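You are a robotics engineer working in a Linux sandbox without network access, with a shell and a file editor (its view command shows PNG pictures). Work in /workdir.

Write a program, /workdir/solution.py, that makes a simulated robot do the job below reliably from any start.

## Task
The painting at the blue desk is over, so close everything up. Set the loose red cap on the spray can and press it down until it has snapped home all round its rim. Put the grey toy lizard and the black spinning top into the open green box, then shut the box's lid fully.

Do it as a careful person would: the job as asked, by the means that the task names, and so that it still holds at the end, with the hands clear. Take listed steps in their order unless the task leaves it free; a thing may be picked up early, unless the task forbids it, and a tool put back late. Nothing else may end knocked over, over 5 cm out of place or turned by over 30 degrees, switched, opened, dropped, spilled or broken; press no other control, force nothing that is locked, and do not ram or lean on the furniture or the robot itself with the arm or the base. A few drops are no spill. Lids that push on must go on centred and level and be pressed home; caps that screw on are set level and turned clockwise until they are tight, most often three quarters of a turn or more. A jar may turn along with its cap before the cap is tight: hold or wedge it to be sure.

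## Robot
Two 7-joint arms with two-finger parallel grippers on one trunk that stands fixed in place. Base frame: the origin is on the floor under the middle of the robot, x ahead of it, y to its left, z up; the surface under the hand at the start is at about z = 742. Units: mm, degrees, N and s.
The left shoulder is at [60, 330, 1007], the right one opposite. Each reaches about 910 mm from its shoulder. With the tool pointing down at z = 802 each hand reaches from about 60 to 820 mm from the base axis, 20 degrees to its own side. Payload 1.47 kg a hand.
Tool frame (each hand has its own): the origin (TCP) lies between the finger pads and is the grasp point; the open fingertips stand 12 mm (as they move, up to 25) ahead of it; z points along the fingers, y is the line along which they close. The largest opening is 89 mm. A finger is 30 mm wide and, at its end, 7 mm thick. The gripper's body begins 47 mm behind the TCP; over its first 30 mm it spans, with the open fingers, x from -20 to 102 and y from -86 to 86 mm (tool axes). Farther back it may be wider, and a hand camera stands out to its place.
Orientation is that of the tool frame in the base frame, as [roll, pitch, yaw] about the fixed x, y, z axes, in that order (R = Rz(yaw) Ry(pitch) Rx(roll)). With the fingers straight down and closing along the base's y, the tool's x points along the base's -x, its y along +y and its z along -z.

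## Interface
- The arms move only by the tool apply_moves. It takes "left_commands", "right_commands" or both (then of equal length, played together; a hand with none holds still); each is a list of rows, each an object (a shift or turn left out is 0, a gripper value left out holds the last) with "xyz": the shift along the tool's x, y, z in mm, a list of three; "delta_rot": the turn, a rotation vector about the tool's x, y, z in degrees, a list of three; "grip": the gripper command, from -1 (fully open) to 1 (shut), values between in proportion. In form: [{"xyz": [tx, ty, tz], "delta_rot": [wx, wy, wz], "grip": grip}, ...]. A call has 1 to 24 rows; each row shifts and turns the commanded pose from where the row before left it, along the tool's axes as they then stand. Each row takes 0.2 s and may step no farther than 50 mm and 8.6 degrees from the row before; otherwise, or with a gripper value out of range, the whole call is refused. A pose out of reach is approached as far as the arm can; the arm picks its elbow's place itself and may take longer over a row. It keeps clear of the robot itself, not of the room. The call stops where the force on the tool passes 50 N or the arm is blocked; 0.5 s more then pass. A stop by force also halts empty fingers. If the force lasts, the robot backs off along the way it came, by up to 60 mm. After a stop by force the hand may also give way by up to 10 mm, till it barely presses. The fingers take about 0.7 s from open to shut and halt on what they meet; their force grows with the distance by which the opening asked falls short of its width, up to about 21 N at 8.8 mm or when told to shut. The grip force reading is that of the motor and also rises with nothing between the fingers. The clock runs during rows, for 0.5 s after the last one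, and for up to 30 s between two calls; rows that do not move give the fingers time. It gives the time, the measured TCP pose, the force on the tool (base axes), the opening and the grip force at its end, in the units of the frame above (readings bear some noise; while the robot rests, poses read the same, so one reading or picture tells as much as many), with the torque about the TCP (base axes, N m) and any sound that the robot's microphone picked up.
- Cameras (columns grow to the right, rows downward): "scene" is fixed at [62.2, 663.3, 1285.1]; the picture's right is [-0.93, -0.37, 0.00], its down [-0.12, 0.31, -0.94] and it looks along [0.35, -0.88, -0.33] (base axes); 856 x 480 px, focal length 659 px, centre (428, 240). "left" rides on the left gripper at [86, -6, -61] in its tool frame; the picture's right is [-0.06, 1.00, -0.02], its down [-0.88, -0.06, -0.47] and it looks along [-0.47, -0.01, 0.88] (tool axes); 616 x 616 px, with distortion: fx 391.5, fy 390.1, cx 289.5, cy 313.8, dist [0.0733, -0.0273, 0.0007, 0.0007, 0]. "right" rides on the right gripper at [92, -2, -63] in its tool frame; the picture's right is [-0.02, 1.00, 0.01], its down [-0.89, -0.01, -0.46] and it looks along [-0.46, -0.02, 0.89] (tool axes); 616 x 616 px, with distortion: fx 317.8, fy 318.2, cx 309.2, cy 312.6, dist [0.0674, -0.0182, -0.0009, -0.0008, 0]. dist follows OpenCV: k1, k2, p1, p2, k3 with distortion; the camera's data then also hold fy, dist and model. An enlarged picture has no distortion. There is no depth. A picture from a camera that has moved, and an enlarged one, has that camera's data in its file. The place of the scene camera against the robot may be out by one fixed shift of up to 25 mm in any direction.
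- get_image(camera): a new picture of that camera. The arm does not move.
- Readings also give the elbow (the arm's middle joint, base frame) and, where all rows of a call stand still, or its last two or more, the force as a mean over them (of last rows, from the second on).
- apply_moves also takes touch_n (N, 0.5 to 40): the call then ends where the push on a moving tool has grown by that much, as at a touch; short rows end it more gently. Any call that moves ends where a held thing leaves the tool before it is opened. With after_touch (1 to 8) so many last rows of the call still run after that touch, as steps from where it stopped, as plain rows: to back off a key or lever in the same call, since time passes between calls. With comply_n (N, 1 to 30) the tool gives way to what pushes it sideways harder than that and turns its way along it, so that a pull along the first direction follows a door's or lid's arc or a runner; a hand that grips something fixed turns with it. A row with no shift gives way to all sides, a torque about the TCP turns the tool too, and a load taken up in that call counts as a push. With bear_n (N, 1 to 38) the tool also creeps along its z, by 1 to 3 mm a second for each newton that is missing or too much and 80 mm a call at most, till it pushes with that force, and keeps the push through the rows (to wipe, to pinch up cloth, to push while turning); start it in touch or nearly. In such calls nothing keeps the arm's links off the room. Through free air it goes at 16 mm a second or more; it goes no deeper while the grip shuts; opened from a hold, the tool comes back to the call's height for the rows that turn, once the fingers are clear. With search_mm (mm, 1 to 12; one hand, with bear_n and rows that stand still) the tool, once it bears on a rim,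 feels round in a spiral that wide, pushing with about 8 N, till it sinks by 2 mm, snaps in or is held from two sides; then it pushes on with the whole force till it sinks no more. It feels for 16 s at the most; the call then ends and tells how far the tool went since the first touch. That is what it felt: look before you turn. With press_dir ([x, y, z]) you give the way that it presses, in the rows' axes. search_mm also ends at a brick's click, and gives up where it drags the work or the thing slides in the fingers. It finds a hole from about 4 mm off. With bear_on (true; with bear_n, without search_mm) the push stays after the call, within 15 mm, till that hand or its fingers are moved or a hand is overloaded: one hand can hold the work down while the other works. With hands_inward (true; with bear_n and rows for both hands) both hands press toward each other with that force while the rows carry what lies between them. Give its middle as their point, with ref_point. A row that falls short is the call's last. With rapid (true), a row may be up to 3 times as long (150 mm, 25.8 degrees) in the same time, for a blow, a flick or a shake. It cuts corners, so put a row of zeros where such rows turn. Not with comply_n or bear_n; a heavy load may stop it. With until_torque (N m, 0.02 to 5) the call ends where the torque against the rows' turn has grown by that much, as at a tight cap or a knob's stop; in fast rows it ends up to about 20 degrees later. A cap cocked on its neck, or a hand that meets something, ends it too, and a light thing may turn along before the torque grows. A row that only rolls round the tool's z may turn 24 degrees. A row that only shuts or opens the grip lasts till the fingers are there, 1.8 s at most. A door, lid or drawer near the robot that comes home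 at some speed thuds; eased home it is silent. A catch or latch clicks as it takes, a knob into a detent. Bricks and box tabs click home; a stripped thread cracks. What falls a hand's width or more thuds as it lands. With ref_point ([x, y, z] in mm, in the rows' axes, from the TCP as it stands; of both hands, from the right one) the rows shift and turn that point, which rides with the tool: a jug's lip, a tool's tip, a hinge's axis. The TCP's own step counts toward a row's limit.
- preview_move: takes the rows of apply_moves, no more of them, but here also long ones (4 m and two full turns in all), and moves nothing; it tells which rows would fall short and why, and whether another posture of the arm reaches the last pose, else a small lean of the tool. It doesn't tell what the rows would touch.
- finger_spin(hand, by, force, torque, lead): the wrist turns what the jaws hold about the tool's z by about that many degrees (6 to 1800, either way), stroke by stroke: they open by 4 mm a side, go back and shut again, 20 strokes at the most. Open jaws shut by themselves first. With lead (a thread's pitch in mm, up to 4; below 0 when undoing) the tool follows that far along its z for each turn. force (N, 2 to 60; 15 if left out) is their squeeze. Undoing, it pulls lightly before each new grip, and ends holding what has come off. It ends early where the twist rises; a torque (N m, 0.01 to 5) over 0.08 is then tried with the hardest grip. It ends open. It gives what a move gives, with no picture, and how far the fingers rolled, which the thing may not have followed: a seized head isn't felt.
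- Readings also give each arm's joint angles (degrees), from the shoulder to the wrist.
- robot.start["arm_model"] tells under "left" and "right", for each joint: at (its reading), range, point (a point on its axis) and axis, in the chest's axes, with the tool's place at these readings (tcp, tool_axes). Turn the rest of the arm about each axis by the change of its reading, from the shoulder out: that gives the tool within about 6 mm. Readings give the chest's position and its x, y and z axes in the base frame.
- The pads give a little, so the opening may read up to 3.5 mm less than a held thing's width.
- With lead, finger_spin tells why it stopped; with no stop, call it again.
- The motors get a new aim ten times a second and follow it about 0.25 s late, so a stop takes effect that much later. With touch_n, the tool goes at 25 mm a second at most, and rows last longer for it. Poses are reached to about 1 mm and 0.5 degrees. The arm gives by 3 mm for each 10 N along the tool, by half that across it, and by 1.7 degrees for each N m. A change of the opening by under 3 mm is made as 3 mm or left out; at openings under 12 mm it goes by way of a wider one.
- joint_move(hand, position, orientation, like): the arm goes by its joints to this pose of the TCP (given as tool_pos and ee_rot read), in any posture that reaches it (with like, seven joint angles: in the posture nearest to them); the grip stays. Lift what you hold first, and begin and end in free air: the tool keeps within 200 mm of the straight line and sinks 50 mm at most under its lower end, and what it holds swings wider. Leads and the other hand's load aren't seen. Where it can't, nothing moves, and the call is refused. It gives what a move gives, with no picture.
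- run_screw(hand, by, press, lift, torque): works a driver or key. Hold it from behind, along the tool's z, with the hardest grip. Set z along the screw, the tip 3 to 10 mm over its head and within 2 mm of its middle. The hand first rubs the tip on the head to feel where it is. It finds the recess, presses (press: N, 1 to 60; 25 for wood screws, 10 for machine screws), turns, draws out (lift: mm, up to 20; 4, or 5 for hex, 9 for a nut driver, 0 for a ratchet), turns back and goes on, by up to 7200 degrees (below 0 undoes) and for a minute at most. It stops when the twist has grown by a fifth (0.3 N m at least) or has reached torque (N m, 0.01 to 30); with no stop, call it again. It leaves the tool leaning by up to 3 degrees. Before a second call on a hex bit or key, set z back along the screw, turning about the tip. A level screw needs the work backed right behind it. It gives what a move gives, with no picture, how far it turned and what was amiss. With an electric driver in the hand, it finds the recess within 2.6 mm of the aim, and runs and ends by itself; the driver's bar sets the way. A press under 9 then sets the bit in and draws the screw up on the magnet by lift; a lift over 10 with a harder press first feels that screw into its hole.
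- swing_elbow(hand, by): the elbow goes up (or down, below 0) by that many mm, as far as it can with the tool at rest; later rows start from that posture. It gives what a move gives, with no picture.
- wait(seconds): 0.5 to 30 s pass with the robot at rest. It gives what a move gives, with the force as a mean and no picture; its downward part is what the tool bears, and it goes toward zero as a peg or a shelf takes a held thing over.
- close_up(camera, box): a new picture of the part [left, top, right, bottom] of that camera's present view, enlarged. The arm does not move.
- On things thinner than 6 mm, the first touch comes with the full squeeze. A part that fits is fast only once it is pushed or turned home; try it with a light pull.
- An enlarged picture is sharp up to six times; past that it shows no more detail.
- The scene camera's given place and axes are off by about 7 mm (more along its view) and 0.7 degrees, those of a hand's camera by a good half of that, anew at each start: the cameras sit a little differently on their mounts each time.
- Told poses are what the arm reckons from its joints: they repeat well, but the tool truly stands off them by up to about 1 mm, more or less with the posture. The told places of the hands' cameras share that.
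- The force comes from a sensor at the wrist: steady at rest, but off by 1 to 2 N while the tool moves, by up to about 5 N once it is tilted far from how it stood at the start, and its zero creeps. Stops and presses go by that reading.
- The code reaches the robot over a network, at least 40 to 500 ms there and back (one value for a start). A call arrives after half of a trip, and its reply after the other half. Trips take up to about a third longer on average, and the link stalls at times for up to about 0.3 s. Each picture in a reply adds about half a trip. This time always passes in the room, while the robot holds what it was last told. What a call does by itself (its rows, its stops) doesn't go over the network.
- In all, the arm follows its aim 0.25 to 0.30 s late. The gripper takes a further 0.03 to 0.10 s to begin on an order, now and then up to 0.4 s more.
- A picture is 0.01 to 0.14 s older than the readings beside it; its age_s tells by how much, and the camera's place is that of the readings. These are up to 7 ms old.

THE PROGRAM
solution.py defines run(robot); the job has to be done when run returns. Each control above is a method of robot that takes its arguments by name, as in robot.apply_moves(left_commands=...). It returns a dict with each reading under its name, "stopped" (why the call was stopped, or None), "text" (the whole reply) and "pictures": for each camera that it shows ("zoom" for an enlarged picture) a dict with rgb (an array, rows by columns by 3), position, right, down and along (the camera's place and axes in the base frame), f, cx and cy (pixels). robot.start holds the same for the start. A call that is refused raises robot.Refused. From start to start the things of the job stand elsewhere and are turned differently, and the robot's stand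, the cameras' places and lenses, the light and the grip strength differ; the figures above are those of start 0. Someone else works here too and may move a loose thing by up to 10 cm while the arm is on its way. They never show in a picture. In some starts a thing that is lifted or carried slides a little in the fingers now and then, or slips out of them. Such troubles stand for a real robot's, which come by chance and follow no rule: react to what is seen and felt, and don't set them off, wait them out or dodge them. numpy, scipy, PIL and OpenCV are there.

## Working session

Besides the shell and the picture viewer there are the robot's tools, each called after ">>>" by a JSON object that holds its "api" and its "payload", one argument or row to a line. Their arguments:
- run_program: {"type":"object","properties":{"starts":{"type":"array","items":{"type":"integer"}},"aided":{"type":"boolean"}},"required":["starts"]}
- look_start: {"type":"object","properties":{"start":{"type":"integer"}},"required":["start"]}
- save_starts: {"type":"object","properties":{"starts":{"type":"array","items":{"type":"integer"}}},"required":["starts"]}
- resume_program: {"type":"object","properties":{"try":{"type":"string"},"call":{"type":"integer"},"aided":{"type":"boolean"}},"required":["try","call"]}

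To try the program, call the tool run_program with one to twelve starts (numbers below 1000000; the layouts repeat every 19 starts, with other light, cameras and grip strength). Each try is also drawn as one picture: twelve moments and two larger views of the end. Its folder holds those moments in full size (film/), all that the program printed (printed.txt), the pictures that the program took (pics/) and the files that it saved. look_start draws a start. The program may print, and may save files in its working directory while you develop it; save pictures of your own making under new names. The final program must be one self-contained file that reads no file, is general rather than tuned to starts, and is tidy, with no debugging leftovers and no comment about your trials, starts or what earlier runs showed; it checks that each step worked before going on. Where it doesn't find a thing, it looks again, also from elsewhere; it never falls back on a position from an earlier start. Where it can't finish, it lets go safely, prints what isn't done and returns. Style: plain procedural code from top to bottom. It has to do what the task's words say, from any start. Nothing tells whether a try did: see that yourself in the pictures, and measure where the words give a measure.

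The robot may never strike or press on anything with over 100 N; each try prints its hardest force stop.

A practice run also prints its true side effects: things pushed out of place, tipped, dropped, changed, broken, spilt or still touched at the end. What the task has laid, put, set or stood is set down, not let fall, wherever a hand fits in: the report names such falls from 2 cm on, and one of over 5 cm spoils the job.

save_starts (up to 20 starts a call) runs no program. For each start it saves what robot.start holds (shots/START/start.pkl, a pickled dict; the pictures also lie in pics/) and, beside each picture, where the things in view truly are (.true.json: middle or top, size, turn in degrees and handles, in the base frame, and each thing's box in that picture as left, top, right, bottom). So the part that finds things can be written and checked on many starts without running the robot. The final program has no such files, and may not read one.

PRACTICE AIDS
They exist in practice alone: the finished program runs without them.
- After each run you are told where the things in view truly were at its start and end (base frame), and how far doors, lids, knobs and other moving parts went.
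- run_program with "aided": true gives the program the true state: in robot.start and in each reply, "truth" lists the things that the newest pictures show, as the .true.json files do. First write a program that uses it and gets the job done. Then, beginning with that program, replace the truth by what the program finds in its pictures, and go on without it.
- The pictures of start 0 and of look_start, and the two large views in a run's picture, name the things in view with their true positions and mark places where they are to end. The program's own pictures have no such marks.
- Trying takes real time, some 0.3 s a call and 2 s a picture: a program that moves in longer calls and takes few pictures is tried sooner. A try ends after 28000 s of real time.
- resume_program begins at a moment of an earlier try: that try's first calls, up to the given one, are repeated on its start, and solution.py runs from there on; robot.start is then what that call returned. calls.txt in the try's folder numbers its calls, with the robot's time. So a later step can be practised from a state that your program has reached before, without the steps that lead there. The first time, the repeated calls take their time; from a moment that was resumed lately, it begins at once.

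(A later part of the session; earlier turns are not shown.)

```bash
cd /workdir; ls src dev runs; cat src/a_head.py src/b_motion.py
```

```text
dev:
base.py
cam.py
data.py
kin.py
lg.py
mont.py
mounts.pkl
mounts_joint.pkl
mounts_sift.pkl
old_things.py
opt_box.py
opt_box2.py
show.py
sift_camera.py
simarm.py
t1.py
t2.py
t_box0.py
t_box1.py
t_cal.py
t_cal2.py
t_cal3.py
t_cap0.py
t_edge.py
t_find.py
t_fing.py
t_fing2.py
t_free.py
t_joint.py
t_liz.py
t_liz2.py
t_mount.py
t_near.py
t_near2.py
t_null.py
t_prof.py
t_top0.py
t_toys.py

runs:
002_start0
003_start5
004_start5
005_start0
006_start0
007_start0
008_start0
011_start0
012_start0
013_start0
013_start1
014_start14
014_start16
014_start2
014_start3
015_start0
015_start1
015_start10
015_start11
015_start14
015_start4
015_start5
015_start6

src:
a_head.py
b_motion.py
c_camera.py
c_shapes.py
c_things.py
c_truth.py
d_task0.py
z_dbg.py
"""Cap the spray can, put the grey lizard and the spinning top into the green box, and shut it.

The left hand does the cap, the right hand the toys and the box's lid. Things are found by
fitting simple models to pictures of the hand cameras. Units: mm, degrees, N; base frame.
"""
from itertools import combinations, product
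from types import SimpleNamespace

import cv2
import numpy as np
from scipy import ndimage, sparse
from scipy.spatial import cKDTree
from scipy.spatial.transform import Rotation

UP = np.array([0.0, 0.0, 1.0])
FINGERS_DOWN = np.diag([-1.0, 1.0, -1.0])
FULL_OPENING = 88.7
RIGHT_SHOULDER = np.array([60.0, -330.0, 1007.0])
RED, GREEN, BLUE = range(3)
LOWEST_YAW = -60.0  # where a wrist's one turn of travel begins


class Trouble(Exception):
    """A step cannot go on as planned."""


# ---------------------------------------------------------------- moving the hands
# A pose is [x, y, z, lean_x, lean_y, yaw]: fingers down, turned by yaw, then leant over by a
# level rotation vector. At yaw 0 the hand's camera is on the robot's side and looks ahead.

def heading(yaw):
    return np.array([np.cos(np.radians(yaw)), np.sin(np.radians(yaw)), 0.0])


def pose_at(place, yaw, pitch=0.0, roll=0.0, turn=0.0):
    """The fingers lean ahead by pitch and to the left by roll, and are turned on by turn."""
    lean = roll * heading(yaw) + pitch * heading(yaw - 90)
    return np.r_[place, lean[:2], yaw + turn]


def shifted(pose, shift):
    return np.r_[pose[:3] + shift, pose[3:]]


def at_height(pose, z):
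    return np.r_[pose[:2], z, pose[3:]]


def axes_of(pose):
    lean = Rotation.from_rotvec([pose[3], pose[4], 0], degrees=True)
    return (lean * Rotation.from_euler('z', pose[5], degrees=True)).as_matrix() @ FINGERS_DOWN


def present(job, hand):
    """The hand's measured pose."""
    axes = Rotation.from_euler('xyz', job.read[hand + '_ee_rot'], degrees=True).as_matrix()
    hinge = np.cross(-UP, axes[:, 2])
    sine = np.linalg.norm(hinge) + 1e-12
    lean = hinge / sine * np.arctan2(sine, -axes[2, 2])
    ahead = -Rotation.from_rotvec(-lean).apply(axes[:, 0])
    yaw = (np.degrees(np.arctan2(ahead[1], ahead[0])) - LOWEST_YAW) % 360 + LOWEST_YAW
    return np.r_[job.read[hand + '_tool_pos'], np.degrees(lean[:2]), yaw]


def note(job, reply):
    """Keep a reply's readings and sounds; give why the call stopped, if it did."""
    job.read.update(reply)
    job.heard += str(reply.get('heard') or '')
    return reply['stopped']


def play(job, hand, rows, **options):
    for first in range(0, len(rows), 24):
        stopped = note(job, job.robot.apply_moves(**{hand + '_commands': rows[first:first + 24]},
                                                  **options))
        if stopped:
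            return stopped
    return None


def rows_along(poses, step):
    rows = []
    for start, end in zip(poses, poses[1:]):
        way = end - start
        count = int(max(np.linalg.norm(way[:3]) / step, np.linalg.norm(way[3:]) / 8)) + 1
        line = np.linspace(start, end, count + 1)
        for here, there in zip(line, line[1:]):
            back = axes_of(here).T
            turn = Rotation.from_matrix(back @ axes_of(there)).as_rotvec(degrees=True)
            rows.append({'xyz': (back @ (there - here)[:3]).tolist(), 'delta_rot': turn.tolist()})
    return rows


def is_at(job, hand, pose, within):
    miss = present(job, hand) - pose
    return np.linalg.norm(miss[:3]) < within and np.linalg.norm(miss[3:]) < within / 2


def move(job, hand, *poses, step=35, exact=False):
    """Go through free air by way of these poses."""
    stopped = play(job, hand, rows_along([present(job, hand), *poses], step))
    for _ in range(2):
        if not stopped and not is_at(job, hand, poses[-1], 0.8 if exact else 5):
            stopped = play(job, hand, rows_along([present(job, hand), poses[-1]], step))
    if stopped or not is_at(job, hand, poses[-1], 8):
        raise Trouble(stopped or f'the {hand} hand cannot reach {np.round(poses[-1][:3])}')


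def feel(job, hand, *poses, force=4, step=4):
    """Go slowly till something is touched; give the distance left to the last pose."""
    stopped = play(job, hand, rows_along([present(job, hand), *poses], step), touch_n=force)
    if stopped and 'left the tool' in stopped:
        raise Trouble(stopped)
    return np.linalg.norm((poses[-1] - present(job, hand))[:3])


def press(job, hand, force, sound, deepest):
    """From a touch, push straight down till the sound is heard or the force is met; ease off."""
    start, sent = present(job, hand), np.zeros(3)
    back = axes_of(start).T
    rest = job.read[hand + '_wrist_force'][2]
    job.heard = ''
    for _ in range(30):
        was_heard = sound in job.heard
        shift = np.r_[(start - present(job, hand))[:2], -2.0]
        if play(job, hand, [{'xyz': (back @ shift).tolist()}, {}, {}]):
            return sound in job.heard
        sent += shift
        push = job.read[hand + '_wrist_force'][2] - min(rest, 2)
        if was_heard or push > force or start[2] - present(job, hand)[2] > deepest:
            break
    slack = (present(job, hand) - start)[:3] - sent
    play(job, hand, [{'xyz': (back @ slack / 4).tolist()}] * 4)
    return sound in job.heard


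def grip(job, hand, opening, gently=False):
    """Drive the fingers to an opening; give the one that they reach."""
    now = job.read[hand + '_grip_width']
    count = int(abs(opening - now) / 3.2) if gently else 1
    widths = np.linspace(now, opening, max(count, 1) + 1)[1:]
    play(job, hand, [{'grip': float(np.clip(1 - 2 * w / FULL_OPENING, -1, 1))} for w in widths])
    return job.read[hand + '_grip_width']


def tip_reach(opening):
    """How far the fingertips stand ahead of the TCP: the fingers swing on 55 mm links."""
    return np.sqrt(55 ** 2 - (opening / 2 - 8.9) ** 2) - 30


def tuck_elbow(job, swivel=60):
    """Lean the right elbow inward, away from the sloping ceiling on that side."""
    pose = present(job, 'right')
    line = pose[:3] - 247 * axes_of(pose)[:, 2] - RIGHT_SHOULDER
    inward = np.cross(UP, line) / np.linalg.norm(line[:2])
    upward = np.cross(line, inward) / np.linalg.norm(line)
    elbow = job.read['right_elbow'] - RIGHT_SHOULDER
    radius = np.hypot(elbow @ inward, elbow @ upward)
    rise = (radius * np.cos(np.radians(swivel)) - elbow @ upward) * upward[2]
    if elbow @ inward > 15 and abs(rise) > 25:
        note(job, job.robot.swing_elbow(hand='right', by=float(rise)))


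def unwind(job, hand):
    """Turn a wrist that is wound to the wrong end of its travel nearly once round."""
    sign = 1 if hand == 'right' else -1
    if sign * job.read[hand + '_joint angles'][6] < -60:
        for _ in range(2):
            play(job, hand, [{'delta_rot': [0, 0, 10]}] * 15)
            if hand == 'right':
                tuck_elbow(job)
```

```bash
cd /workdir; cat src/c_camera.py src/c_shapes.py
```

```text
# ---------------------------------------------------------------- the hand cameras

def view_of(picture, pose, mount):
    """A picture, taken with the hand at pose, with its camera's data and its edges."""
    lens = np.array([[picture['f'], 0, picture['cx']],
                     [0, picture.get('fy', picture['f']), picture['cy']], [0, 0, 1]], float)
    rgb = np.ascontiguousarray(picture['rgb'], np.uint8)
    view = SimpleNamespace(
        rgb=rgb, edges=edges_of(rgb), pose=pose, lens=lens,
        dist=np.array(picture.get('dist', np.zeros(5)), float),
        told_place=np.array(picture['position'], float),
        told_axes=np.column_stack([picture[name] for name in ('right', 'down', 'along')]))
    return remount(view, mount)


def remount(view, mount):
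    """Correct a camera's told data by a shift in its own axes and a turn about the TCP."""
    turn = cv2.Rodrigues(view.told_axes @ np.radians(mount[3:]))[0]
    tcp = view.pose[:3]
    view.place = tcp + turn @ (view.told_place + view.told_axes @ mount[:3] - tcp)
    view.axes = turn @ view.told_axes
    return view


def project(view, points):
    """The pixels (column, row) at which points are seen."""
    local = (points - view.place) @ view.axes
    depth = np.maximum(local[..., 2], 1.0)
    x, y = local[..., 0] / depth, local[..., 1] / depth
    k1, k2, p1, p2, k3 = view.dist
    rr = np.minimum(x * x + y * y, 2.5)
    bulge = 1 + rr * (k1 + rr * (k2 + rr * k3)) + np.clip(2 * (p1 * y + p2 * x), -0.1, 0.1)
    return np.stack([view.lens[0, 0] * (x * bulge + p2 * rr) + view.lens[0, 2],
                     view.lens[1, 1] * (y * bulge + p1 * rr) + view.lens[1, 2]], -1)


def sights(view, pixels):
    """Unit lines of sight through pixels, in the camera's axes."""
    flat = cv2.undistortPoints(np.array(pixels, float).reshape(-1, 1, 2), view.lens, view.dist)
    return unit(np.c_[flat[:, 0], np.ones(len(flat))])


def unit(vectors):
    return vectors / (np.linalg.norm(vectors, axis=-1, keepdims=True) + 1e-12)


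def fit(misses, guess, spread, coarse, tries=1):
    """The values that bring most misses under a pixel, beginning with those under coarse.
    spread tells how far each value is likely to lie from the guess."""
    ways = np.diag(spread)[np.nonzero(spread)]
    shifts = np.random.default_rng(0).normal(0, 0.6, (tries, len(ways)))
    shifts[0] = 0
    for shift, scale in product(shifts, np.r_[np.geomspace(coarse, 1, 9), 1, 1, 1]):
        values = guess + shift @ ways
        now = misses(values) / scale
        slopes = np.array([misses(values + way / 1e4) / scale - now for way in ways]) * 1e4
        slopes[:, np.any(np.abs(slopes) > 300 / scale, axis=0)] = 0  # lost their edge
        pull = slopes * 4 / (1 + now ** 2) ** 2
        shift -= np.linalg.solve(pull @ slopes.T + np.eye(len(ways)), pull @ now + shift)
    return max(guess + shifts @ ways, key=lambda values: np.exp(-misses(values) ** 2).sum())


def edges_of(rgb):
    """A search tree of the picture's edge points, by place and direction."""
    shade = cv2.GaussianBlur(np.sqrt(np.float32(rgb) + 25), (0, 0), 1.1)
    slope = cv2.Sobel(shade, -1, 1, 0) + 1j * cv2.Sobel(shade, -1, 0, 1)
    slope = np.sqrt((slope ** 2).sum(2))
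    steep, across = np.abs(slope), np.exp(1j * np.angle(slope))
    grid, step = np.indices(steep.shape), np.array([across.imag, across.real])
    before, after, far_before, far_after = (
        ndimage.map_coordinates(steep, grid + s * step, order=1, cval=99) for s in (-1, 1, -3, 3))
    crest = (steep > before) & (steep > after)
    crest &= steep - np.minimum(far_before, far_after) > 2.5 * np.percentile(steep, 25)
    chains = ndimage.label(crest, np.ones((3, 3)))[0]
    crest &= np.bincount(chains.ravel())[chains] > 10
    rows, columns = grid + step * (after - before) / (4 * steep - 2 * (after + before) + 1e-9)
    return cKDTree(edge_keys(columns + 1j * rows, across)[crest])


def edge_keys(pixel, across):
    return np.stack([pixel.real, pixel.imag, 5 * (across ** 2).real, 5 * (across ** 2).imag], -1)


def gaps(view, dashes):
    """Pixels from each dash (a pair of points) to the nearest edge that runs like it."""
    ends = project(view, dashes) @ [1, 1j]
    middle, across = ends.mean(-1), 1j * np.exp(1j * np.angle(ends[..., 1] - ends[..., 0]))
    far, which = view.edges.query(edge_keys(middle, across), distance_upper_bound=6)
    nearest = view.edges.data[which % view.edges.n, :2] @ [1, 1j]
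    return np.where(far < 6, ((nearest - middle) / across).real, 99)


def dashed(start, end, count):
    line = np.linspace(start, end, count + 1)
    return np.stack([line[:-1], line[1:]], 1)


def likeness(view, dashes, blur):
    """The share of an outline's dashes that lie on edges, give or take blur pixels."""
    return np.exp(-(gaps(view, dashes) / blur) ** 2).mean(-1)


def lattice(low, high, step):
    """Points that fill the block between two corners."""
    lines = [np.arange(a, b + 1e-6, step) for a, b in zip(low, high)]
    return np.stack(np.meshgrid(*lines, indexing='ij'), -1).reshape(-1, len(low))


def find_mount(views):
    """Where a camera truly sits, from where it sees the pads of its wide open fingers."""
    y = FULL_OPENING / 2
    pad = np.r_[dashed((-15, y, 8), (-15, y, -22), 6), dashed((14.3, y, 8), (14.3, y, -22), 6),
                dashed((-11, y, 12), (11, y, 12), 6), dashed((-11, y, -25.2), (11, y, -25.2), 4),
                dashed((15, y + 7.2, 10), (15, y + 7.2, 3), 3)]
    pads = [(v, v.pose[:3] + np.r_[pad, pad * [1, -1, 1]] @ axes_of(v.pose).T) for v in views]

    def misses(mount):
        return np.concatenate([gaps(remount(view, mount), dashes) for view, dashes in pads])

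    shifts = lattice([-14, -14, -18], [14, 14, 18], 1) * [1, 1, 1.5]
    score = sum(likeness(view, dashes - (shifts @ view.told_axes.T)[:, None, None], 3)
                for view, dashes in pads[::2])
    mounts = [fit(misses, np.r_[shift, 0, 0, 0], [3, 3, 3, 0.2, 0.2, 0.2], 3)
              for shift in shifts[np.argsort(-score)[:8]]]
    mount = max(mounts, key=lambda m: np.mean(np.abs(misses(m)) < 1))
    if np.mean(np.abs(misses(mount)) < 1) < 0.3:
        raise Trouble('a hand camera does not show its fingers')
    return mount


# ---------------------------------------------------------------- fitting shapes to pictures
# A thing is [x, y, z, lean_x, lean_y, yaw, scale]: how a model of it stands in the room.

def upright(place, yaw=0.0, scale=1.0):
    return np.r_[place, 0, 0, yaw, scale]


def placed(thing, points):
    return thing[:3] + thing[6] * np.dot(points, FINGERS_DOWN @ axes_of(thing).T)


def relative(thing, points):
    return (points - thing[:3]) @ axes_of(thing) @ FINGERS_DOWN / thing[6]


def bearing(way):
    return np.degrees(np.arctan2(way[1], way[0]))


def ring(radius, height, angles=range(0, 360, 20)):
    return np.array([[radius * heading(a + side) + height * UP for side in (-1, 1)] for a in angles])


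def fit_thing(views, misses_in, guess, spread, coarse, mount, tries=1):
    """Fit a thing to all views; give it and the share of each view that agrees.
    Given the camera's mount, the turn of that is put right along with it."""
    def misses(values):
        if mount is not None:
            mount[3:] = values[7:]
            for view in views:
                remount(view, mount)
        return [misses_in(number, values[:7]) for number in range(len(views))]

    if mount is not None:
        guess, spread = np.r_[guess, mount[3:]], np.r_[spread, 0.3, 0.3, 0.2]
    values = fit(lambda v: np.concatenate(misses(v)), guess, spread, coarse, tries)
    return values[:7], np.array([np.sum(np.abs(m) < 1.5) / max(len(m), 12) for m in misses(values)])


def fit_outline(views, outline, guess, spread, mount=None, tries=1):
    """Fit a thing by its edges; outline(eye) gives the model's dashes as seen from there."""
    dashes = [outline(relative(guess, view.place)) for view in views]
    return fit_thing(views, lambda n, thing: gaps(views[n], placed(thing, dashes[n])),
                     guess, spread, 4, mount, tries)


def seek_outline(views, outline, guesses, shifts, spread, mount=None):
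    """Try each guess at each shift, fit the likeliest, and give the best fit."""
    score = np.array([sum(likeness(view, shifts[:, None, None] + placed(
        guess, outline(relative(guess, view.place))[::2]), 3) for view in views)
        for guess in guesses])
    fits = []
    for _ in range(5):
        guess, shift = np.unravel_index(score.argmax(), score.shape)
        fits.append(fit_outline(views, outline, shifted(guesses[guess], shifts[shift]), spread))
        score[guess, np.linalg.norm(shifts - shifts[shift], axis=1) < 7] = 0
    best, _ = max(fits, key=lambda found: found[1].sum())
    return fit_outline(views, outline, best, spread, mount, 8)


def seen_in(view, image, points):
    """What an image of the view holds at these points; zero beyond its borders."""
    pixels = np.moveaxis(project(view, points)[..., ::-1], -1, 0)
    return ndimage.map_coordinates(np.float32(image), pixels, order=0)


def coloured(view, channel):
    """Where red or green clearly outweighs the other two colours."""
    rgb = cv2.GaussianBlur(np.float32(view.rgb), (0, 0), 1)
    return 0.83 * rgb[..., channel] - 12 > np.delete(rgb, channel, 2).max(2)


def most_coloured(views, channel, places, body):
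    """The one of these places round which the points of body show the colour most."""
    score = sum(seen_in(view, coloured(view, channel), places[:, None] + body).mean(1)
                for view in views)
    near = np.linalg.norm(places - places[score.argmax()], axis=1) < 40
    return places[near & (score >= 0.95 * score.max())].mean(0)
```

```bash
cd /workdir; cat src/c_things.py
```

```text
# ---------------------------------------------------------------- finding the things
# The models of the cap and the can are in units of their diameter, the others in mm.

CAP_HEIGHT, CAN_HEIGHT, CAN_SEAT = 0.78, 2.7, 2.23
AROUND = np.array([heading(angle) for angle in range(0, 360, 10)])
CAP = np.concatenate([radius * AROUND + height * UP for radius, height in (
    (0.495, 0), (0.487, 0.69), (0.481, 0.72), (0.464, 0.746), (0.438, 0.764), (0.407, 0.77),
    (0.2, 0.78))])


BEADS = np.array([(25.6, -0.5, -2.2, 7.8), (13.6, -3.9, 0.2, 7.9), (3.3, -3.5, -1, 7.3),
                  (-7.1, 0.7, -1.5, 6.2), (-17.7, 3.9, -2.8, 5.8), (-28.8, 3, -3.6, 5.2)])
LEGS = (14.9, -7.1)


def cap_outline(eye):
    rays = CAP - eye
    ahead, *sideways = np.linalg.svd(rays.mean(0)[None])[2]
    flat = rays @ np.transpose(sideways) / (rays @ ahead)[:, None] * np.linalg.norm(eye)
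    hull = cv2.convexHull(np.float32(flat), returnPoints=False)[:, 0]
    return np.concatenate([dashed(CAP[a], CAP[b], int(12 * np.linalg.norm(flat[a] - flat[b]) + 0.7))
                           for a, b in zip(hull, np.roll(hull, 1))])


def lizard_outline(eye):
    """The lizard is a row of beads with two rods for legs; its x points to the head."""
    sideways = np.linalg.svd([eye])[2][1:]
    flank = 2.6 * unit(np.cross(eye, [0, 1, 0]))
    dashes = np.concatenate(
        [centre + ring(radius, 0, range(0, 360, 24))[..., :2] @ sideways for *centre, radius in BEADS]
        + [dashed((x, -19, -2), (x, 19, -2), 12) + side * flank for x in LEGS for side in (-1, 1)])
    apart = np.linalg.norm((dashes[:, :1] - BEADS[:, :3]) @ sideways.T, axis=2)
    return dashes[np.all(apart > BEADS[:, 3] - 0.1, axis=1)]


def can_outline(eye):
    facing = bearing(eye)
    half = np.degrees(np.arccos(min(0.49 / np.hypot(*eye[:2]), 1)))
    dashes = [ring(*at) for at in ((0.475, 2.225), (0.383, 2.355), (0.243, 2.49), (0.125, 2.66))]
    if half > 45:
        dashes += [ring(0.49, height, facing + np.linspace(-half, half, 8)) for height in (0.05, 1.98)]
        dashes += [dashed(0.2 * UP, 2 * UP, 12) + 0.49 * heading(facing + s * half) for s in (-1, 1)]
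    return np.concatenate(dashes)


def box_outline(eye):
    """The box's x points to its hinge. Its rim slopes down toward the front."""
    outer, inner = (np.array([(front, -side, low), (28, -side, 118), (back, -side, 118),
                              (back, side, 118), (28, side, 118), (front, side, low),
                              (front, -side, low)])
                    for front, back, side, low in ((-56.2, 51.2, 78.7, 65), (-53.6, 48.7, 75.1, 66.6)))
    dashes = [dashed(rim[k], rim[k + 1], count)
              for rim in (outer, inner) for k, count in enumerate((8, 2, 8, 2, 8, 8))]
    for ends, faces_eye in (([0, 2], eye[1] < -85), ([2, 3], eye[0] > 60),
                            ([3, 5], eye[1] > 85), ([5, 6], eye[0] < -60)):
        if faces_eye:
            tops, feet = outer[ends], outer[ends] * [1, 1, 0]
            dashes += [dashed(*feet, 10), dashed(tops[0], feet[0], 4), dashed(tops[1], feet[1], 4)]
    return np.concatenate(dashes)


def top_outline(eye):
    """The top is a disc round the origin, with a stem and a small foot below it."""
    facing, side = bearing(eye), 1 if eye[2] > 0 else -1
    under = np.concatenate([ring(11, -39.5, range(0, 360, 45))] + [
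        dashed(-10 * UP, -34 * UP, 4) + 4.6 * heading(facing + turn) for turn in (-90, 90)])
    crossing = under[:, 0] + (eye - under[:, 0]) * under[:, 0, 2:] / (under[:, 0, 2:] - eye[2])
    shown = (np.linalg.norm(crossing, axis=1) > 27) | (side < 0)
    return np.r_[ring(24.3, 3.2 * side, range(0, 360, 10)),
                 ring(24.3, -3.2 * side, facing + np.linspace(-75, 75, 12)), under[shown]]


def search_cap(views, places, mount):
    place = most_coloured(views, RED, places, 45 * CAP[::7] + 8 * UP)
    guesses = [upright(place, 0, diameter) for diameter in (60, 64, 68, 72)]
    shifts = lattice([-15, -15, -18], [15, 15, 18], 3)
    return seek_outline(views, cap_outline, guesses, shifts, [3, 3, 4, 0, 0, 0, 3], mount)


def search_can(views, places, diameter):
    """The red band under the can's dome narrows the search."""
    score = 0
    for view in views:
        band = places + diameter * (0.5 * unit((view.place - places) * [1, 1, 0]) + 2.1 * UP)
        score = score + seen_in(view, ndimage.maximum_filter(coloured(view, RED), 21), band)
    guesses = [upright(places.mean(0) + rise * UP, 0, diameter) for rise in (-5, 0, 5)]
    shifts = places[score >= score.max() / 3] - places.mean(0)
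    return seek_outline(views, can_outline, guesses, shifts, [4, 4, 4, 0, 0, 0, 1])


def search_box(views, places, mount):
    place = most_coloured(views, GREEN, places, lattice([-45, -75, 10], [45, 75, 70], 30))
    guesses = [upright(place, yaw, 1.01) for yaw in range(-30, 31, 4)]
    shifts = lattice([-36, -36, 0], [36, 36, 0], 3)
    return seek_outline(views, box_outline, guesses, shifts, [4, 4, 1, 0, 0, 3, 0.03], mount)


def search_top(views, low, high, desk, fallen):
    """It stands on its foot; once fallen, it may also lie on its disc or on both its rims."""
    guesses = [upright([0, 0, desk + 44])]
    if fallen:
        guesses += [np.r_[0, 0, desk + 4, 180, 0, 0, 1]]
        guesses += [np.r_[0, 0, desk + 24, 71 * heading(a)[:2], 0, 1] for a in range(0, 360, 15)]
    shifts = lattice([*low, 0], [*high, 0], 4)
    return seek_outline(views, top_outline, guesses, shifts, [4, 4, 3, 6 * fallen, 6 * fallen, 0, 0])


def lizard_stencil(yaw, flip, step):
    """The lizard from above, as plan_of would show it: a row of beads with two pairs of legs."""
    grid = lattice([-48, -48], [48, 48], step)
    along, across = (grid @ np.c_[heading(yaw), flip * heading(yaw + 90)][:2]).T
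    beads = [np.hypot(along - x, across - y) - radius for x, y, _, radius in BEADS]
    legs = [np.maximum(np.abs(along - x) - 2.7, np.abs(across) - 19.7) for x in LEGS]
    outside = np.min(beads + legs, 0).reshape(96 // step + 1, -1)
    return np.float32(np.clip(0.5 - outside / 2.5, 0, 1)), np.float32(outside < 7)


def plan_of(view, low, high, height, step):
    """The picture's red light, laid out flat at that height: grey is bright in it, blue is not."""
    points = lattice([*low, height], [*high, height], step)
    points = points.reshape(len(np.unique(points[:, 0])), -1, 3)
    red = cv2.GaussianBlur(np.log(np.float32(view.rgb[..., RED]) + 20), (0, 0), 0.7 * step)
    return cv2.remap(red - red.mean(), np.float32(project(view, points)), None, cv2.INTER_LINEAR)


def match_lizard(views, low, high, height, step, turns):
    """The place and turn at which the stencil correlates best with the views."""
    plans = [plan_of(view, np.subtract(low, 48), np.add(high, 48), height, step) for view in views]
    best = (None, np.array([-9.0]))
    for yaw, flip in turns:
        body, near = lizard_stencil(yaw, flip, step)
        near /= near.sum()
        body = (body - body[near > 0].mean()) / body[near > 0].std() * near
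        scores = []
        for plan in plans:
            alike, mean, square = (cv2.matchTemplate(image, weights, cv2.TM_CCORR) for image, weights
                                   in ((plan, body), (plan, near), (plan ** 2, near)))
            scores.append(alike / np.sqrt(np.abs(square - mean ** 2) + 0.003))
        total = np.sum(np.maximum(scores, 0) ** 2, 0)
        row, column = np.unravel_index(total.argmax(), total.shape)
        if best[0] is None or total.max() > np.sum(np.maximum(best[1], 0) ** 2):
            place = np.r_[np.add(low, step * np.array([row, column])), height]
            best = upright(place, yaw, flip), np.array(scores)[:, row, column]
    return best


def search_lizard(views, low, high, height):
    """Its scale is -1 when it lies on its back."""
    rough, _ = match_lizard(views, low, high, height, 2, product(range(0, 360, 10), (1, -1)))
    turns = product(rough[5] + np.r_[-10:11:2, 170:191:2], (1, -1))
    return match_lizard(views, rough[:2] - 12, rough[:2] + 12, height, 1, turns)


def bare_desk(view):
    """Where the picture shows the blue desk, leaving out the hand's own fingers."""
    red, green, blue = cv2.split(cv2.GaussianBlur(np.float32(view.rgb), (0, 0), 1.5))
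    bare = (blue > 1.12 * red + 4) & (blue > 1.08 * green + 2) & (blue - green > 0.6 * (green - red))
    bare &= green > 0.4 * np.median(np.r_[green[bare], 60])
    tips = [(15, 0, tip_reach(view.opening) + 4), (-15, 3 - view.opening / 2, 12),
            (-15, view.opening / 2 - 3, 12), (0, 0, -35)]
    (_, high), (left, _), (right, _), (_, low) = np.int32(
        project(view, view.pose[:3] + tips @ axes_of(view.pose).T))
    bare[high:, :left] = bare[high:, right:] = bare[low:] = False
    return cv2.morphologyEx(np.uint8(bare), cv2.MORPH_OPEN, np.ones((5, 5), np.uint8))


def clutter(views, place, desk):
    """Points round a place that may be taken up: no view looks through them onto the bare desk."""
    points = lattice([-160, -160, 6], [160, 160, 200], 5) + [*place[:2], desk]
    for view in views:
        points = points[seen_in(view, bare_desk(view), points) == 0]
    return points
```

```bash
cd /workdir; cat src/c_truth.py src/d_task0.py src/z_dbg.py
```

```text
def look(job, hand, tag=''):
    r = job.robot.get_image(camera=hand)
    META.append(dict(hand=hand, tag=tag, pose=present(job, hand), width=job.read[hand+'_grip_width'], truth=dict(T), call=NCALL[0]))
    return r['pictures'][hand]

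def tv(n): return np.array(T[n]['centre'], float)

PARK = {'left': pose_at([330, 300, 1080], 30), 'right': pose_at([330, -400, 955], 40)}
SURVEY = {'left': [pose_at([385, 160, 1075], 0), pose_at([455, 140, 1065], 10, -22)] + [pose_at([385, 90, 1075], y) for y in (10, 57, 104, 151)],
          'right': [pose_at([380, -170, 1055], y) for y in (20, 63, 106, 149)][::-1] + [pose_at([380, -240, 1055], 15), pose_at([450, -220, 1045], 20, -22)]}
TOYS = [pose_at([480, -340, 995], 5, 8), pose_at([610, -350, 995], 20, -15), pose_at([640, -335, 1010], 90, -22)]

def survey(job, hand, poses, tag='survey'):
    for p in poses:
        move(job, hand, p)
        look(job, hand, tag)

def cap_plan(cap, can):
    best = None
    f = T['spool feeder lid']; n = np.array([f['axis'][1], -f['axis'][0], 0]); hd = np.array(f['handles'][0])
    P = np.array([(0, 84, -62), (110, 20, -62), (70, 20, -62), (50, 10, -100), (-56, 18, -90), (25, 52, -55), (-25, 52, -55), (-32, 50, -140), (32, 50, -140)]); P = np.r_[P, P * [1, -1, 1]]
    for yaw, pitch in product(range(-15, 166, 15), (0, 10, 20)):
        H = P @ axes_of(pose_at(cap, yaw, pitch)).T + cap
        c = min(np.linalg.norm((H - can)[:, :2], axis=1).min() - 35, ((hd - H) @ n).min(), 22) - abs(yaw - 10) * .03 - pitch * .2
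        if best is None or c > best[0]: best = (c, yaw, pitch)
    return best[1:]

def moved(name, c): return np.linalg.norm(tv(name) - c) > 5

def do_cap(job):
    h = 'left'
    for attempt in range(4):
        move(job, h, at_height(present(job, h), max(present(job, h)[2], 1060)))
        grip(job, h, FULL_OPENING)
        survey(job, h, SURVEY[h][1::2] if attempt else SURVEY[h], 'again' if attempt else 'survey')
        can, cap = tv('spray can'), tv('lid'); D = T['spray can']['size'][0]; desk, ctop = T['spray can']['foot_top_z']
        job.desk = desk
        if T['lid']['tilt'] > 20 or abs(T['lid']['foot_top_z'][0] - desk) > 5: raise Trouble('cap lies over ' + brief('lid'))
        yaw, pitch = cap_plan(cap, can); print('plan', yaw, pitch)
        g = pose_at([cap[0], cap[1], desk + .78 * D - 30 + tip_reach(D)], yaw, pitch)
        try:
            move(job, h, at_height(g, desk + 285)); look(job, h, 'cap_high')
            if moved('lid', cap) or moved('spray can', can): print('MOVED high'); continue
            grip(job, h, D + 12)
            move(job, h, shifted(g, UP * 45), exact=True); look(job, h, 'cap_low')
            if moved('lid', cap): print('MOVED low'); continue
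            if feel(job, h, g) > 5: print('cap blocked'); continue
            look(job, h, 'cap_at')
            if moved('lid', cap): print('MOVED at'); continue
            w = grip(job, h, D - 12, True); print('cap width', w, D)
            move(job, h, at_height(g, ctop + 60), step=18); look(job, h, 'cap_held')
            for k in range(3):
                can = tv('spray can')
                p = pose_at([can[0], can[1], ctop + 60], 20, pitch)
                move(job, h, shifted(p, heading(20) * 55 + UP * 20), step=18); look(job, h, 'can_high')
                if moved('spray can', can): print('MOVED can high'); continue
                move(job, h, at_height(p, ctop + 52), step=18, exact=True); look(job, h, 'can_low')
                if not moved('spray can', can): break
                print('MOVED can low')
            off = np.r_[RNG.normal(0, 1.5, 2), 0]
            p = shifted(present(job, h), (tv('spray can') - tv('lid')) * [1, 1, 0] + off)
            seat = g[2] + .826 * (ctop - desk)
            move(job, h, p, exact=True)
            left = feel(job, h, at_height(p, seat - 10), force=3, step=2.5)
            print('off', off.round(1), 'touch over seat', round(left - 10, 1), brief('lid'))
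            s = press(job, h, 28, 'snap', 14); print('snap', s, round(present(job, h)[2] - seat, 1), brief('lid'), brief('spray can'))
            grip(job, h, D + 14, True)
            p = pose_at(p[:3], 20)
            move(job, h, at_height(present(job, h), ctop + 60), at_height(p, ctop + 110)); look(job, h, 'capped')
            grip(job, h, 0)
            top = desk + 1.114 * (ctop - desk)
            move(job, h, at_height(p, top + tip_reach(0) + 14))
            left = feel(job, h, at_height(p, top + tip_reach(0) - 6), force=3, step=2)
            s = press(job, h, 36, 'snap', 10); print('again', round(left - 6, 1), s, round(present(job, h)[2] - top - tip_reach(0), 1), brief('lid'), brief('spray can'))
            move(job, h, at_height(p, 1060)); grip(job, h, FULL_OPENING)
            survey(job, h, SURVEY[h][0:5:4], 'capped')
            return
        except Trouble as e:
            print('TROUBLE', e); note(job, job.robot.wait(seconds=3)); look(job, h, 'lost'); print(brief('lid'))

def boxpose(u, v, z, pitch, roll=0, turn=27):
    b = T['green parts box inside']; yaw = b['yaw'] + 90
    return pose_at(np.array(b['top']) + heading(yaw) * u + heading(yaw + 90) * v + UP * (z - 3.5), yaw, pitch, roll, turn)

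def do_toy(job, name):
    h = 'right'; desk = job.desk
    for attempt in range(4):
        try:
            if attempt: move(job, h, at_height(present(job, h), max(present(job, h)[2], desk + 150)))
            grip(job, h, FULL_OPENING)
            survey(job, h, TOYS, 'toys'); tuck_elbow(job)
            c = tv(name)
            if attempt and (np.linalg.norm((c - tv('green parts box'))[:2]) < 175 or c[2] < 700): print('lost at', brief(name)); move(job, h, TOYS[0]); return
            far = np.linalg.norm((c - RIGHT_SHOULDER)[:2]); lean = np.degrees(max(0, far - 705) / 247) * heading(-90)
            L = np.r_[0, 0, 0, lean[:2], 0]
            move(job, h, pose_at([c[0] - 40, c[1] - 25, desk + 150], 20, -5) + L); look(job, h, name + '_front')
            if moved(name, c): print('MOVED front'); continue
            if name != 'grey' and T[name]['tilt'] > 20:
                move(job, h, pose_at([c[0], c[1], desk + 150], 100)); look(job, h, name + '_hover'); move(job, h, boxpose(-30, -215, 180, 0)); return
            if name == 'grey':
                yaw = (T[name]['yaw'] + 180) % 360
                g = pose_at(np.r_[c[:2], desk + tip_reach(47)] + 14 * heading(yaw), (yaw - 15) % 180 + 15) + L; op, wd = 47, 40
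            else:
                g = pose_at(np.r_[c[:2], T[name]['foot_top_z'][1] - 12 + tip_reach(50)], 70, 10) + L * .3; op, wd = 62, 50
            move(job, h, at_height(g, desk + 125)); tuck_elbow(job); look(job, h, name + '_hover')
            if moved(name, c): print('MOVED hover'); continue
            grip(job, h, op)
            feel(job, h, shifted(g, 22 * UP), step=8); look(job, h, name + '_low')
            if moved(name, c): print('MOVED low'); continue
            move(job, h, shifted(g, 20 * UP), exact=True)
            if name == 'grey':
                left = feel(job, h, shifted(g, -5 * UP), force=3, step=3); print('desk touch', round(left - 5, 1))
                move(job, h, shifted(present(job, h), 2 * UP))
            else: feel(job, h, g)
            look(job, h, name + '_at')
            if moved(name, c): print('MOVED at'); continue
            w = grip(job, h, wd - 12, True); print(name, 'width', w)
            if abs(w - wd) > 4: continue
            move(job, h, at_height(g, desk + 100), step=15); look(job, h, name + '_held')
            move(job, h, boxpose(10, -190, 100, 10, 0, 40), step=15); tuck_elbow(job)
            if name == 'grey': W = [boxpose(-26, 9, 160, 20, 8), boxpose(-9, 11, 120, 20, 8), boxpose(0, 13, 41, 14, 8)]
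            else: W = [boxpose(-25, -10, 180, 16, -3), boxpose(-14, -13, 125, 13, -6), boxpose(-15, -19, 55, 10, -6)]
            side = W[0] - boxpose(0, 0, 0, 0) + boxpose(0, -170, 0, 0)
            move(job, h, side, step=15); look(job, h, 'box_side')
            move(job, h, W[0], step=15, exact=True); look(job, h, 'box_front')
            left = feel(job, h, *W[1:]); print('in box, left', round(left, 1), brief(name))
            grip(job, h, wd + 7, True)
            p = present(job, h)
            move(job, h, shifted(p, -axes_of(p)[:, 2] * 90), boxpose(-40, 0, 200, 12), step=15)
            grip(job, h, FULL_OPENING)
            move(job, h, boxpose(-45, 0, 280, 5), boxpose(-10, 0, 280, -15)); look(job, h, 'inside')
            print(name, brief(name), 'box', brief('green parts box'))
            move(job, h, boxpose(-20, -100, 280, 0)); tuck_elbow(job)
            return
        except Trouble as e:
            print('TROUBLE', e); note(job, job.robot.wait(seconds=3)); look(job, h, 'lost')
            p = present(job, h); move(job, h, shifted(p, axes_of(p)[:, 2] * min(0, p[2] - desk - 170)))
            grip(job, h, FULL_OPENING)
            move(job, h, boxpose(-30, -215, 180, 0)); look(job, h, 'lost'); print(name, brief(name))
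            move(job, h, pose_at([400, -330, 1010], 20))
            survey(job, h, SURVEY[h][-2:], 'lost')

def do_lid(job):
    h = 'right'
    move(job, h, boxpose(-50, -90, 280, 0)); look(job, h, 'lid_open')
    move(job, h, boxpose(-10, 0, 280, -15)); look(job, h, 'lid_open')
    grip(job, h, 0)
    k = T['green parts box']['size'][2] / 119
    def arc(phi, r): return boxpose(50 * k - r * np.cos(np.radians(phi)) + 17, 0, 122 * k + r * np.sin(np.radians(phi)) + 24, 0)
    move(job, h, at_height(arc(100, 92), job.desk + 290)); feel(job, h, arc(100, 92))
    move(job, h, *[arc(p, 92 if p > 15 else 100) for p in range(90, -1, -10)], step=10)
    move(job, h, boxpose(-40 * k, 0, 140 * k, 0), step=10)
    left = feel(job, h, boxpose(-40 * k, 0, 100, 0), force=3, step=2); z0 = present(job, h)[2]
    s = press(job, h, 36, 'click', 14); print('lid', s, 'k', round(k, 3), round(z0 - job.desk, 1), round(present(job, h)[2] - job.desk, 1), brief('green parts box lid'), brief('green parts box'))
    move(job, h, boxpose(-45, 0, 200, 0), boxpose(-10, 0, 280, -15)); grip(job, h, FULL_OPENING); look(job, h, 'lid_shut')
    move(job, h, boxpose(-50, -90, 280, 0)); look(job, h, 'lid_shut')

def run(robot):
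    global RNG
    RNG = np.random.default_rng(int(robot.start['left_tool_pos'][0] * 10))
    job = SimpleNamespace(robot=robot, read=dict(robot.start), heard='', desk=745)
    unwind(job, 'right'); unwind(job, 'left')
    tuck_elbow(job, 50)
    move(job, 'right', pose_at([310, -260, 1060], 20), PARK['right']); tuck_elbow(job, 45)
    try: do_cap(job)
    except Trouble as e: print('CAP FAILED', e)
    move(job, 'left', at_height(present(job, 'left'), 1080), PARK['left'])
    move(job, 'right', pose_at([330, -280, 1045], 80)); tuck_elbow(job, 65)
    survey(job, 'right', SURVEY['right'])
    do_toy(job, 'grey'); do_toy(job, 'spinning top')
    do_lid(job)


import pickle as _pk, traceback as _tb
T = {}; META = []; NCALL = [0]; LOG = []
def brief(n):
    t = T.get(n)
    return t and ' '.join(str(int(x)) for x in t['centre']) + ''.join(f' {k[0]}{t[k]:g}' for k in ('tilt', 'yaw', 'now') if k in t)
def _take(r):
    L = r.get('truth') or []
    for t in L:
        n = t['name']
        if n == 'toy lizard':
            both = [u for u in L if u['name'] == n]
            if len(both) == 2 and 'black' not in T: n = 'grey' if t['centre'][0] == max(u['centre'][0] for u in both) else 'black'
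            elif 'black' in T: n = 'black' if np.linalg.norm(np.subtract(t['centre'], T['black']['centre'])) < 10 else 'grey'
            else: continue
        T[n] = t
class _Spy:
    def __init__(s, robot):
        s.r = robot; s.start = robot.start; s.Refused = robot.Refused; _take(robot.start); s.last = {}
    def __getattr__(s, name):
        def f(**kw):
            r = getattr(s.r, name)(**kw); NCALL[0] += 1; _take(r)
            h = kw.get('hand') or kw.get('camera') or ('left' if 'left_commands' in kw else 'right')
            line = f'{NCALL[0]} {name} {h} '
            if h + '_tool_pos' in r:
                line += f"t{r.get('clock')} {r[h+'_tool_pos']} {r[h+'_ee_rot']} w{r[h+'_grip_width']} F{r[h+'_wrist_force']} q{[int(x) for x in r[h+'_joint angles']]} e{[int(x) for x in r[h+'_elbow']]} {(r['stopped'] or '')[:40]} {r.get('heard') or ''}"
            for n in ('lid', 'spray can', 'grey', 'black', 'spinning top', 'green parts box', 'green parts box lid', 'nozzle tray', 'black tray'):
                b = brief(n)
                if b != s.last.get(n): line += f' | {n}: {b}'; s.last[n] = b
            LOG.append(line)
            return r
        return f
_run = run
_print = print
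OUT = []
def print(*a):
    OUT.append(' '.join(str(x) for x in a)); LOG.append('## ' + OUT[-1])
def run(robot):
    try: _run(_Spy(robot))
    except Exception: print(_tb.format_exc()[-600:])
    finally:
        open('out.txt', 'w').write('\n'.join(OUT) + '\n'); open('log.txt', 'w').write('\n'.join(LOG) + '\n'); _pk.dump(META, open('meta.pkl', 'wb'))
```

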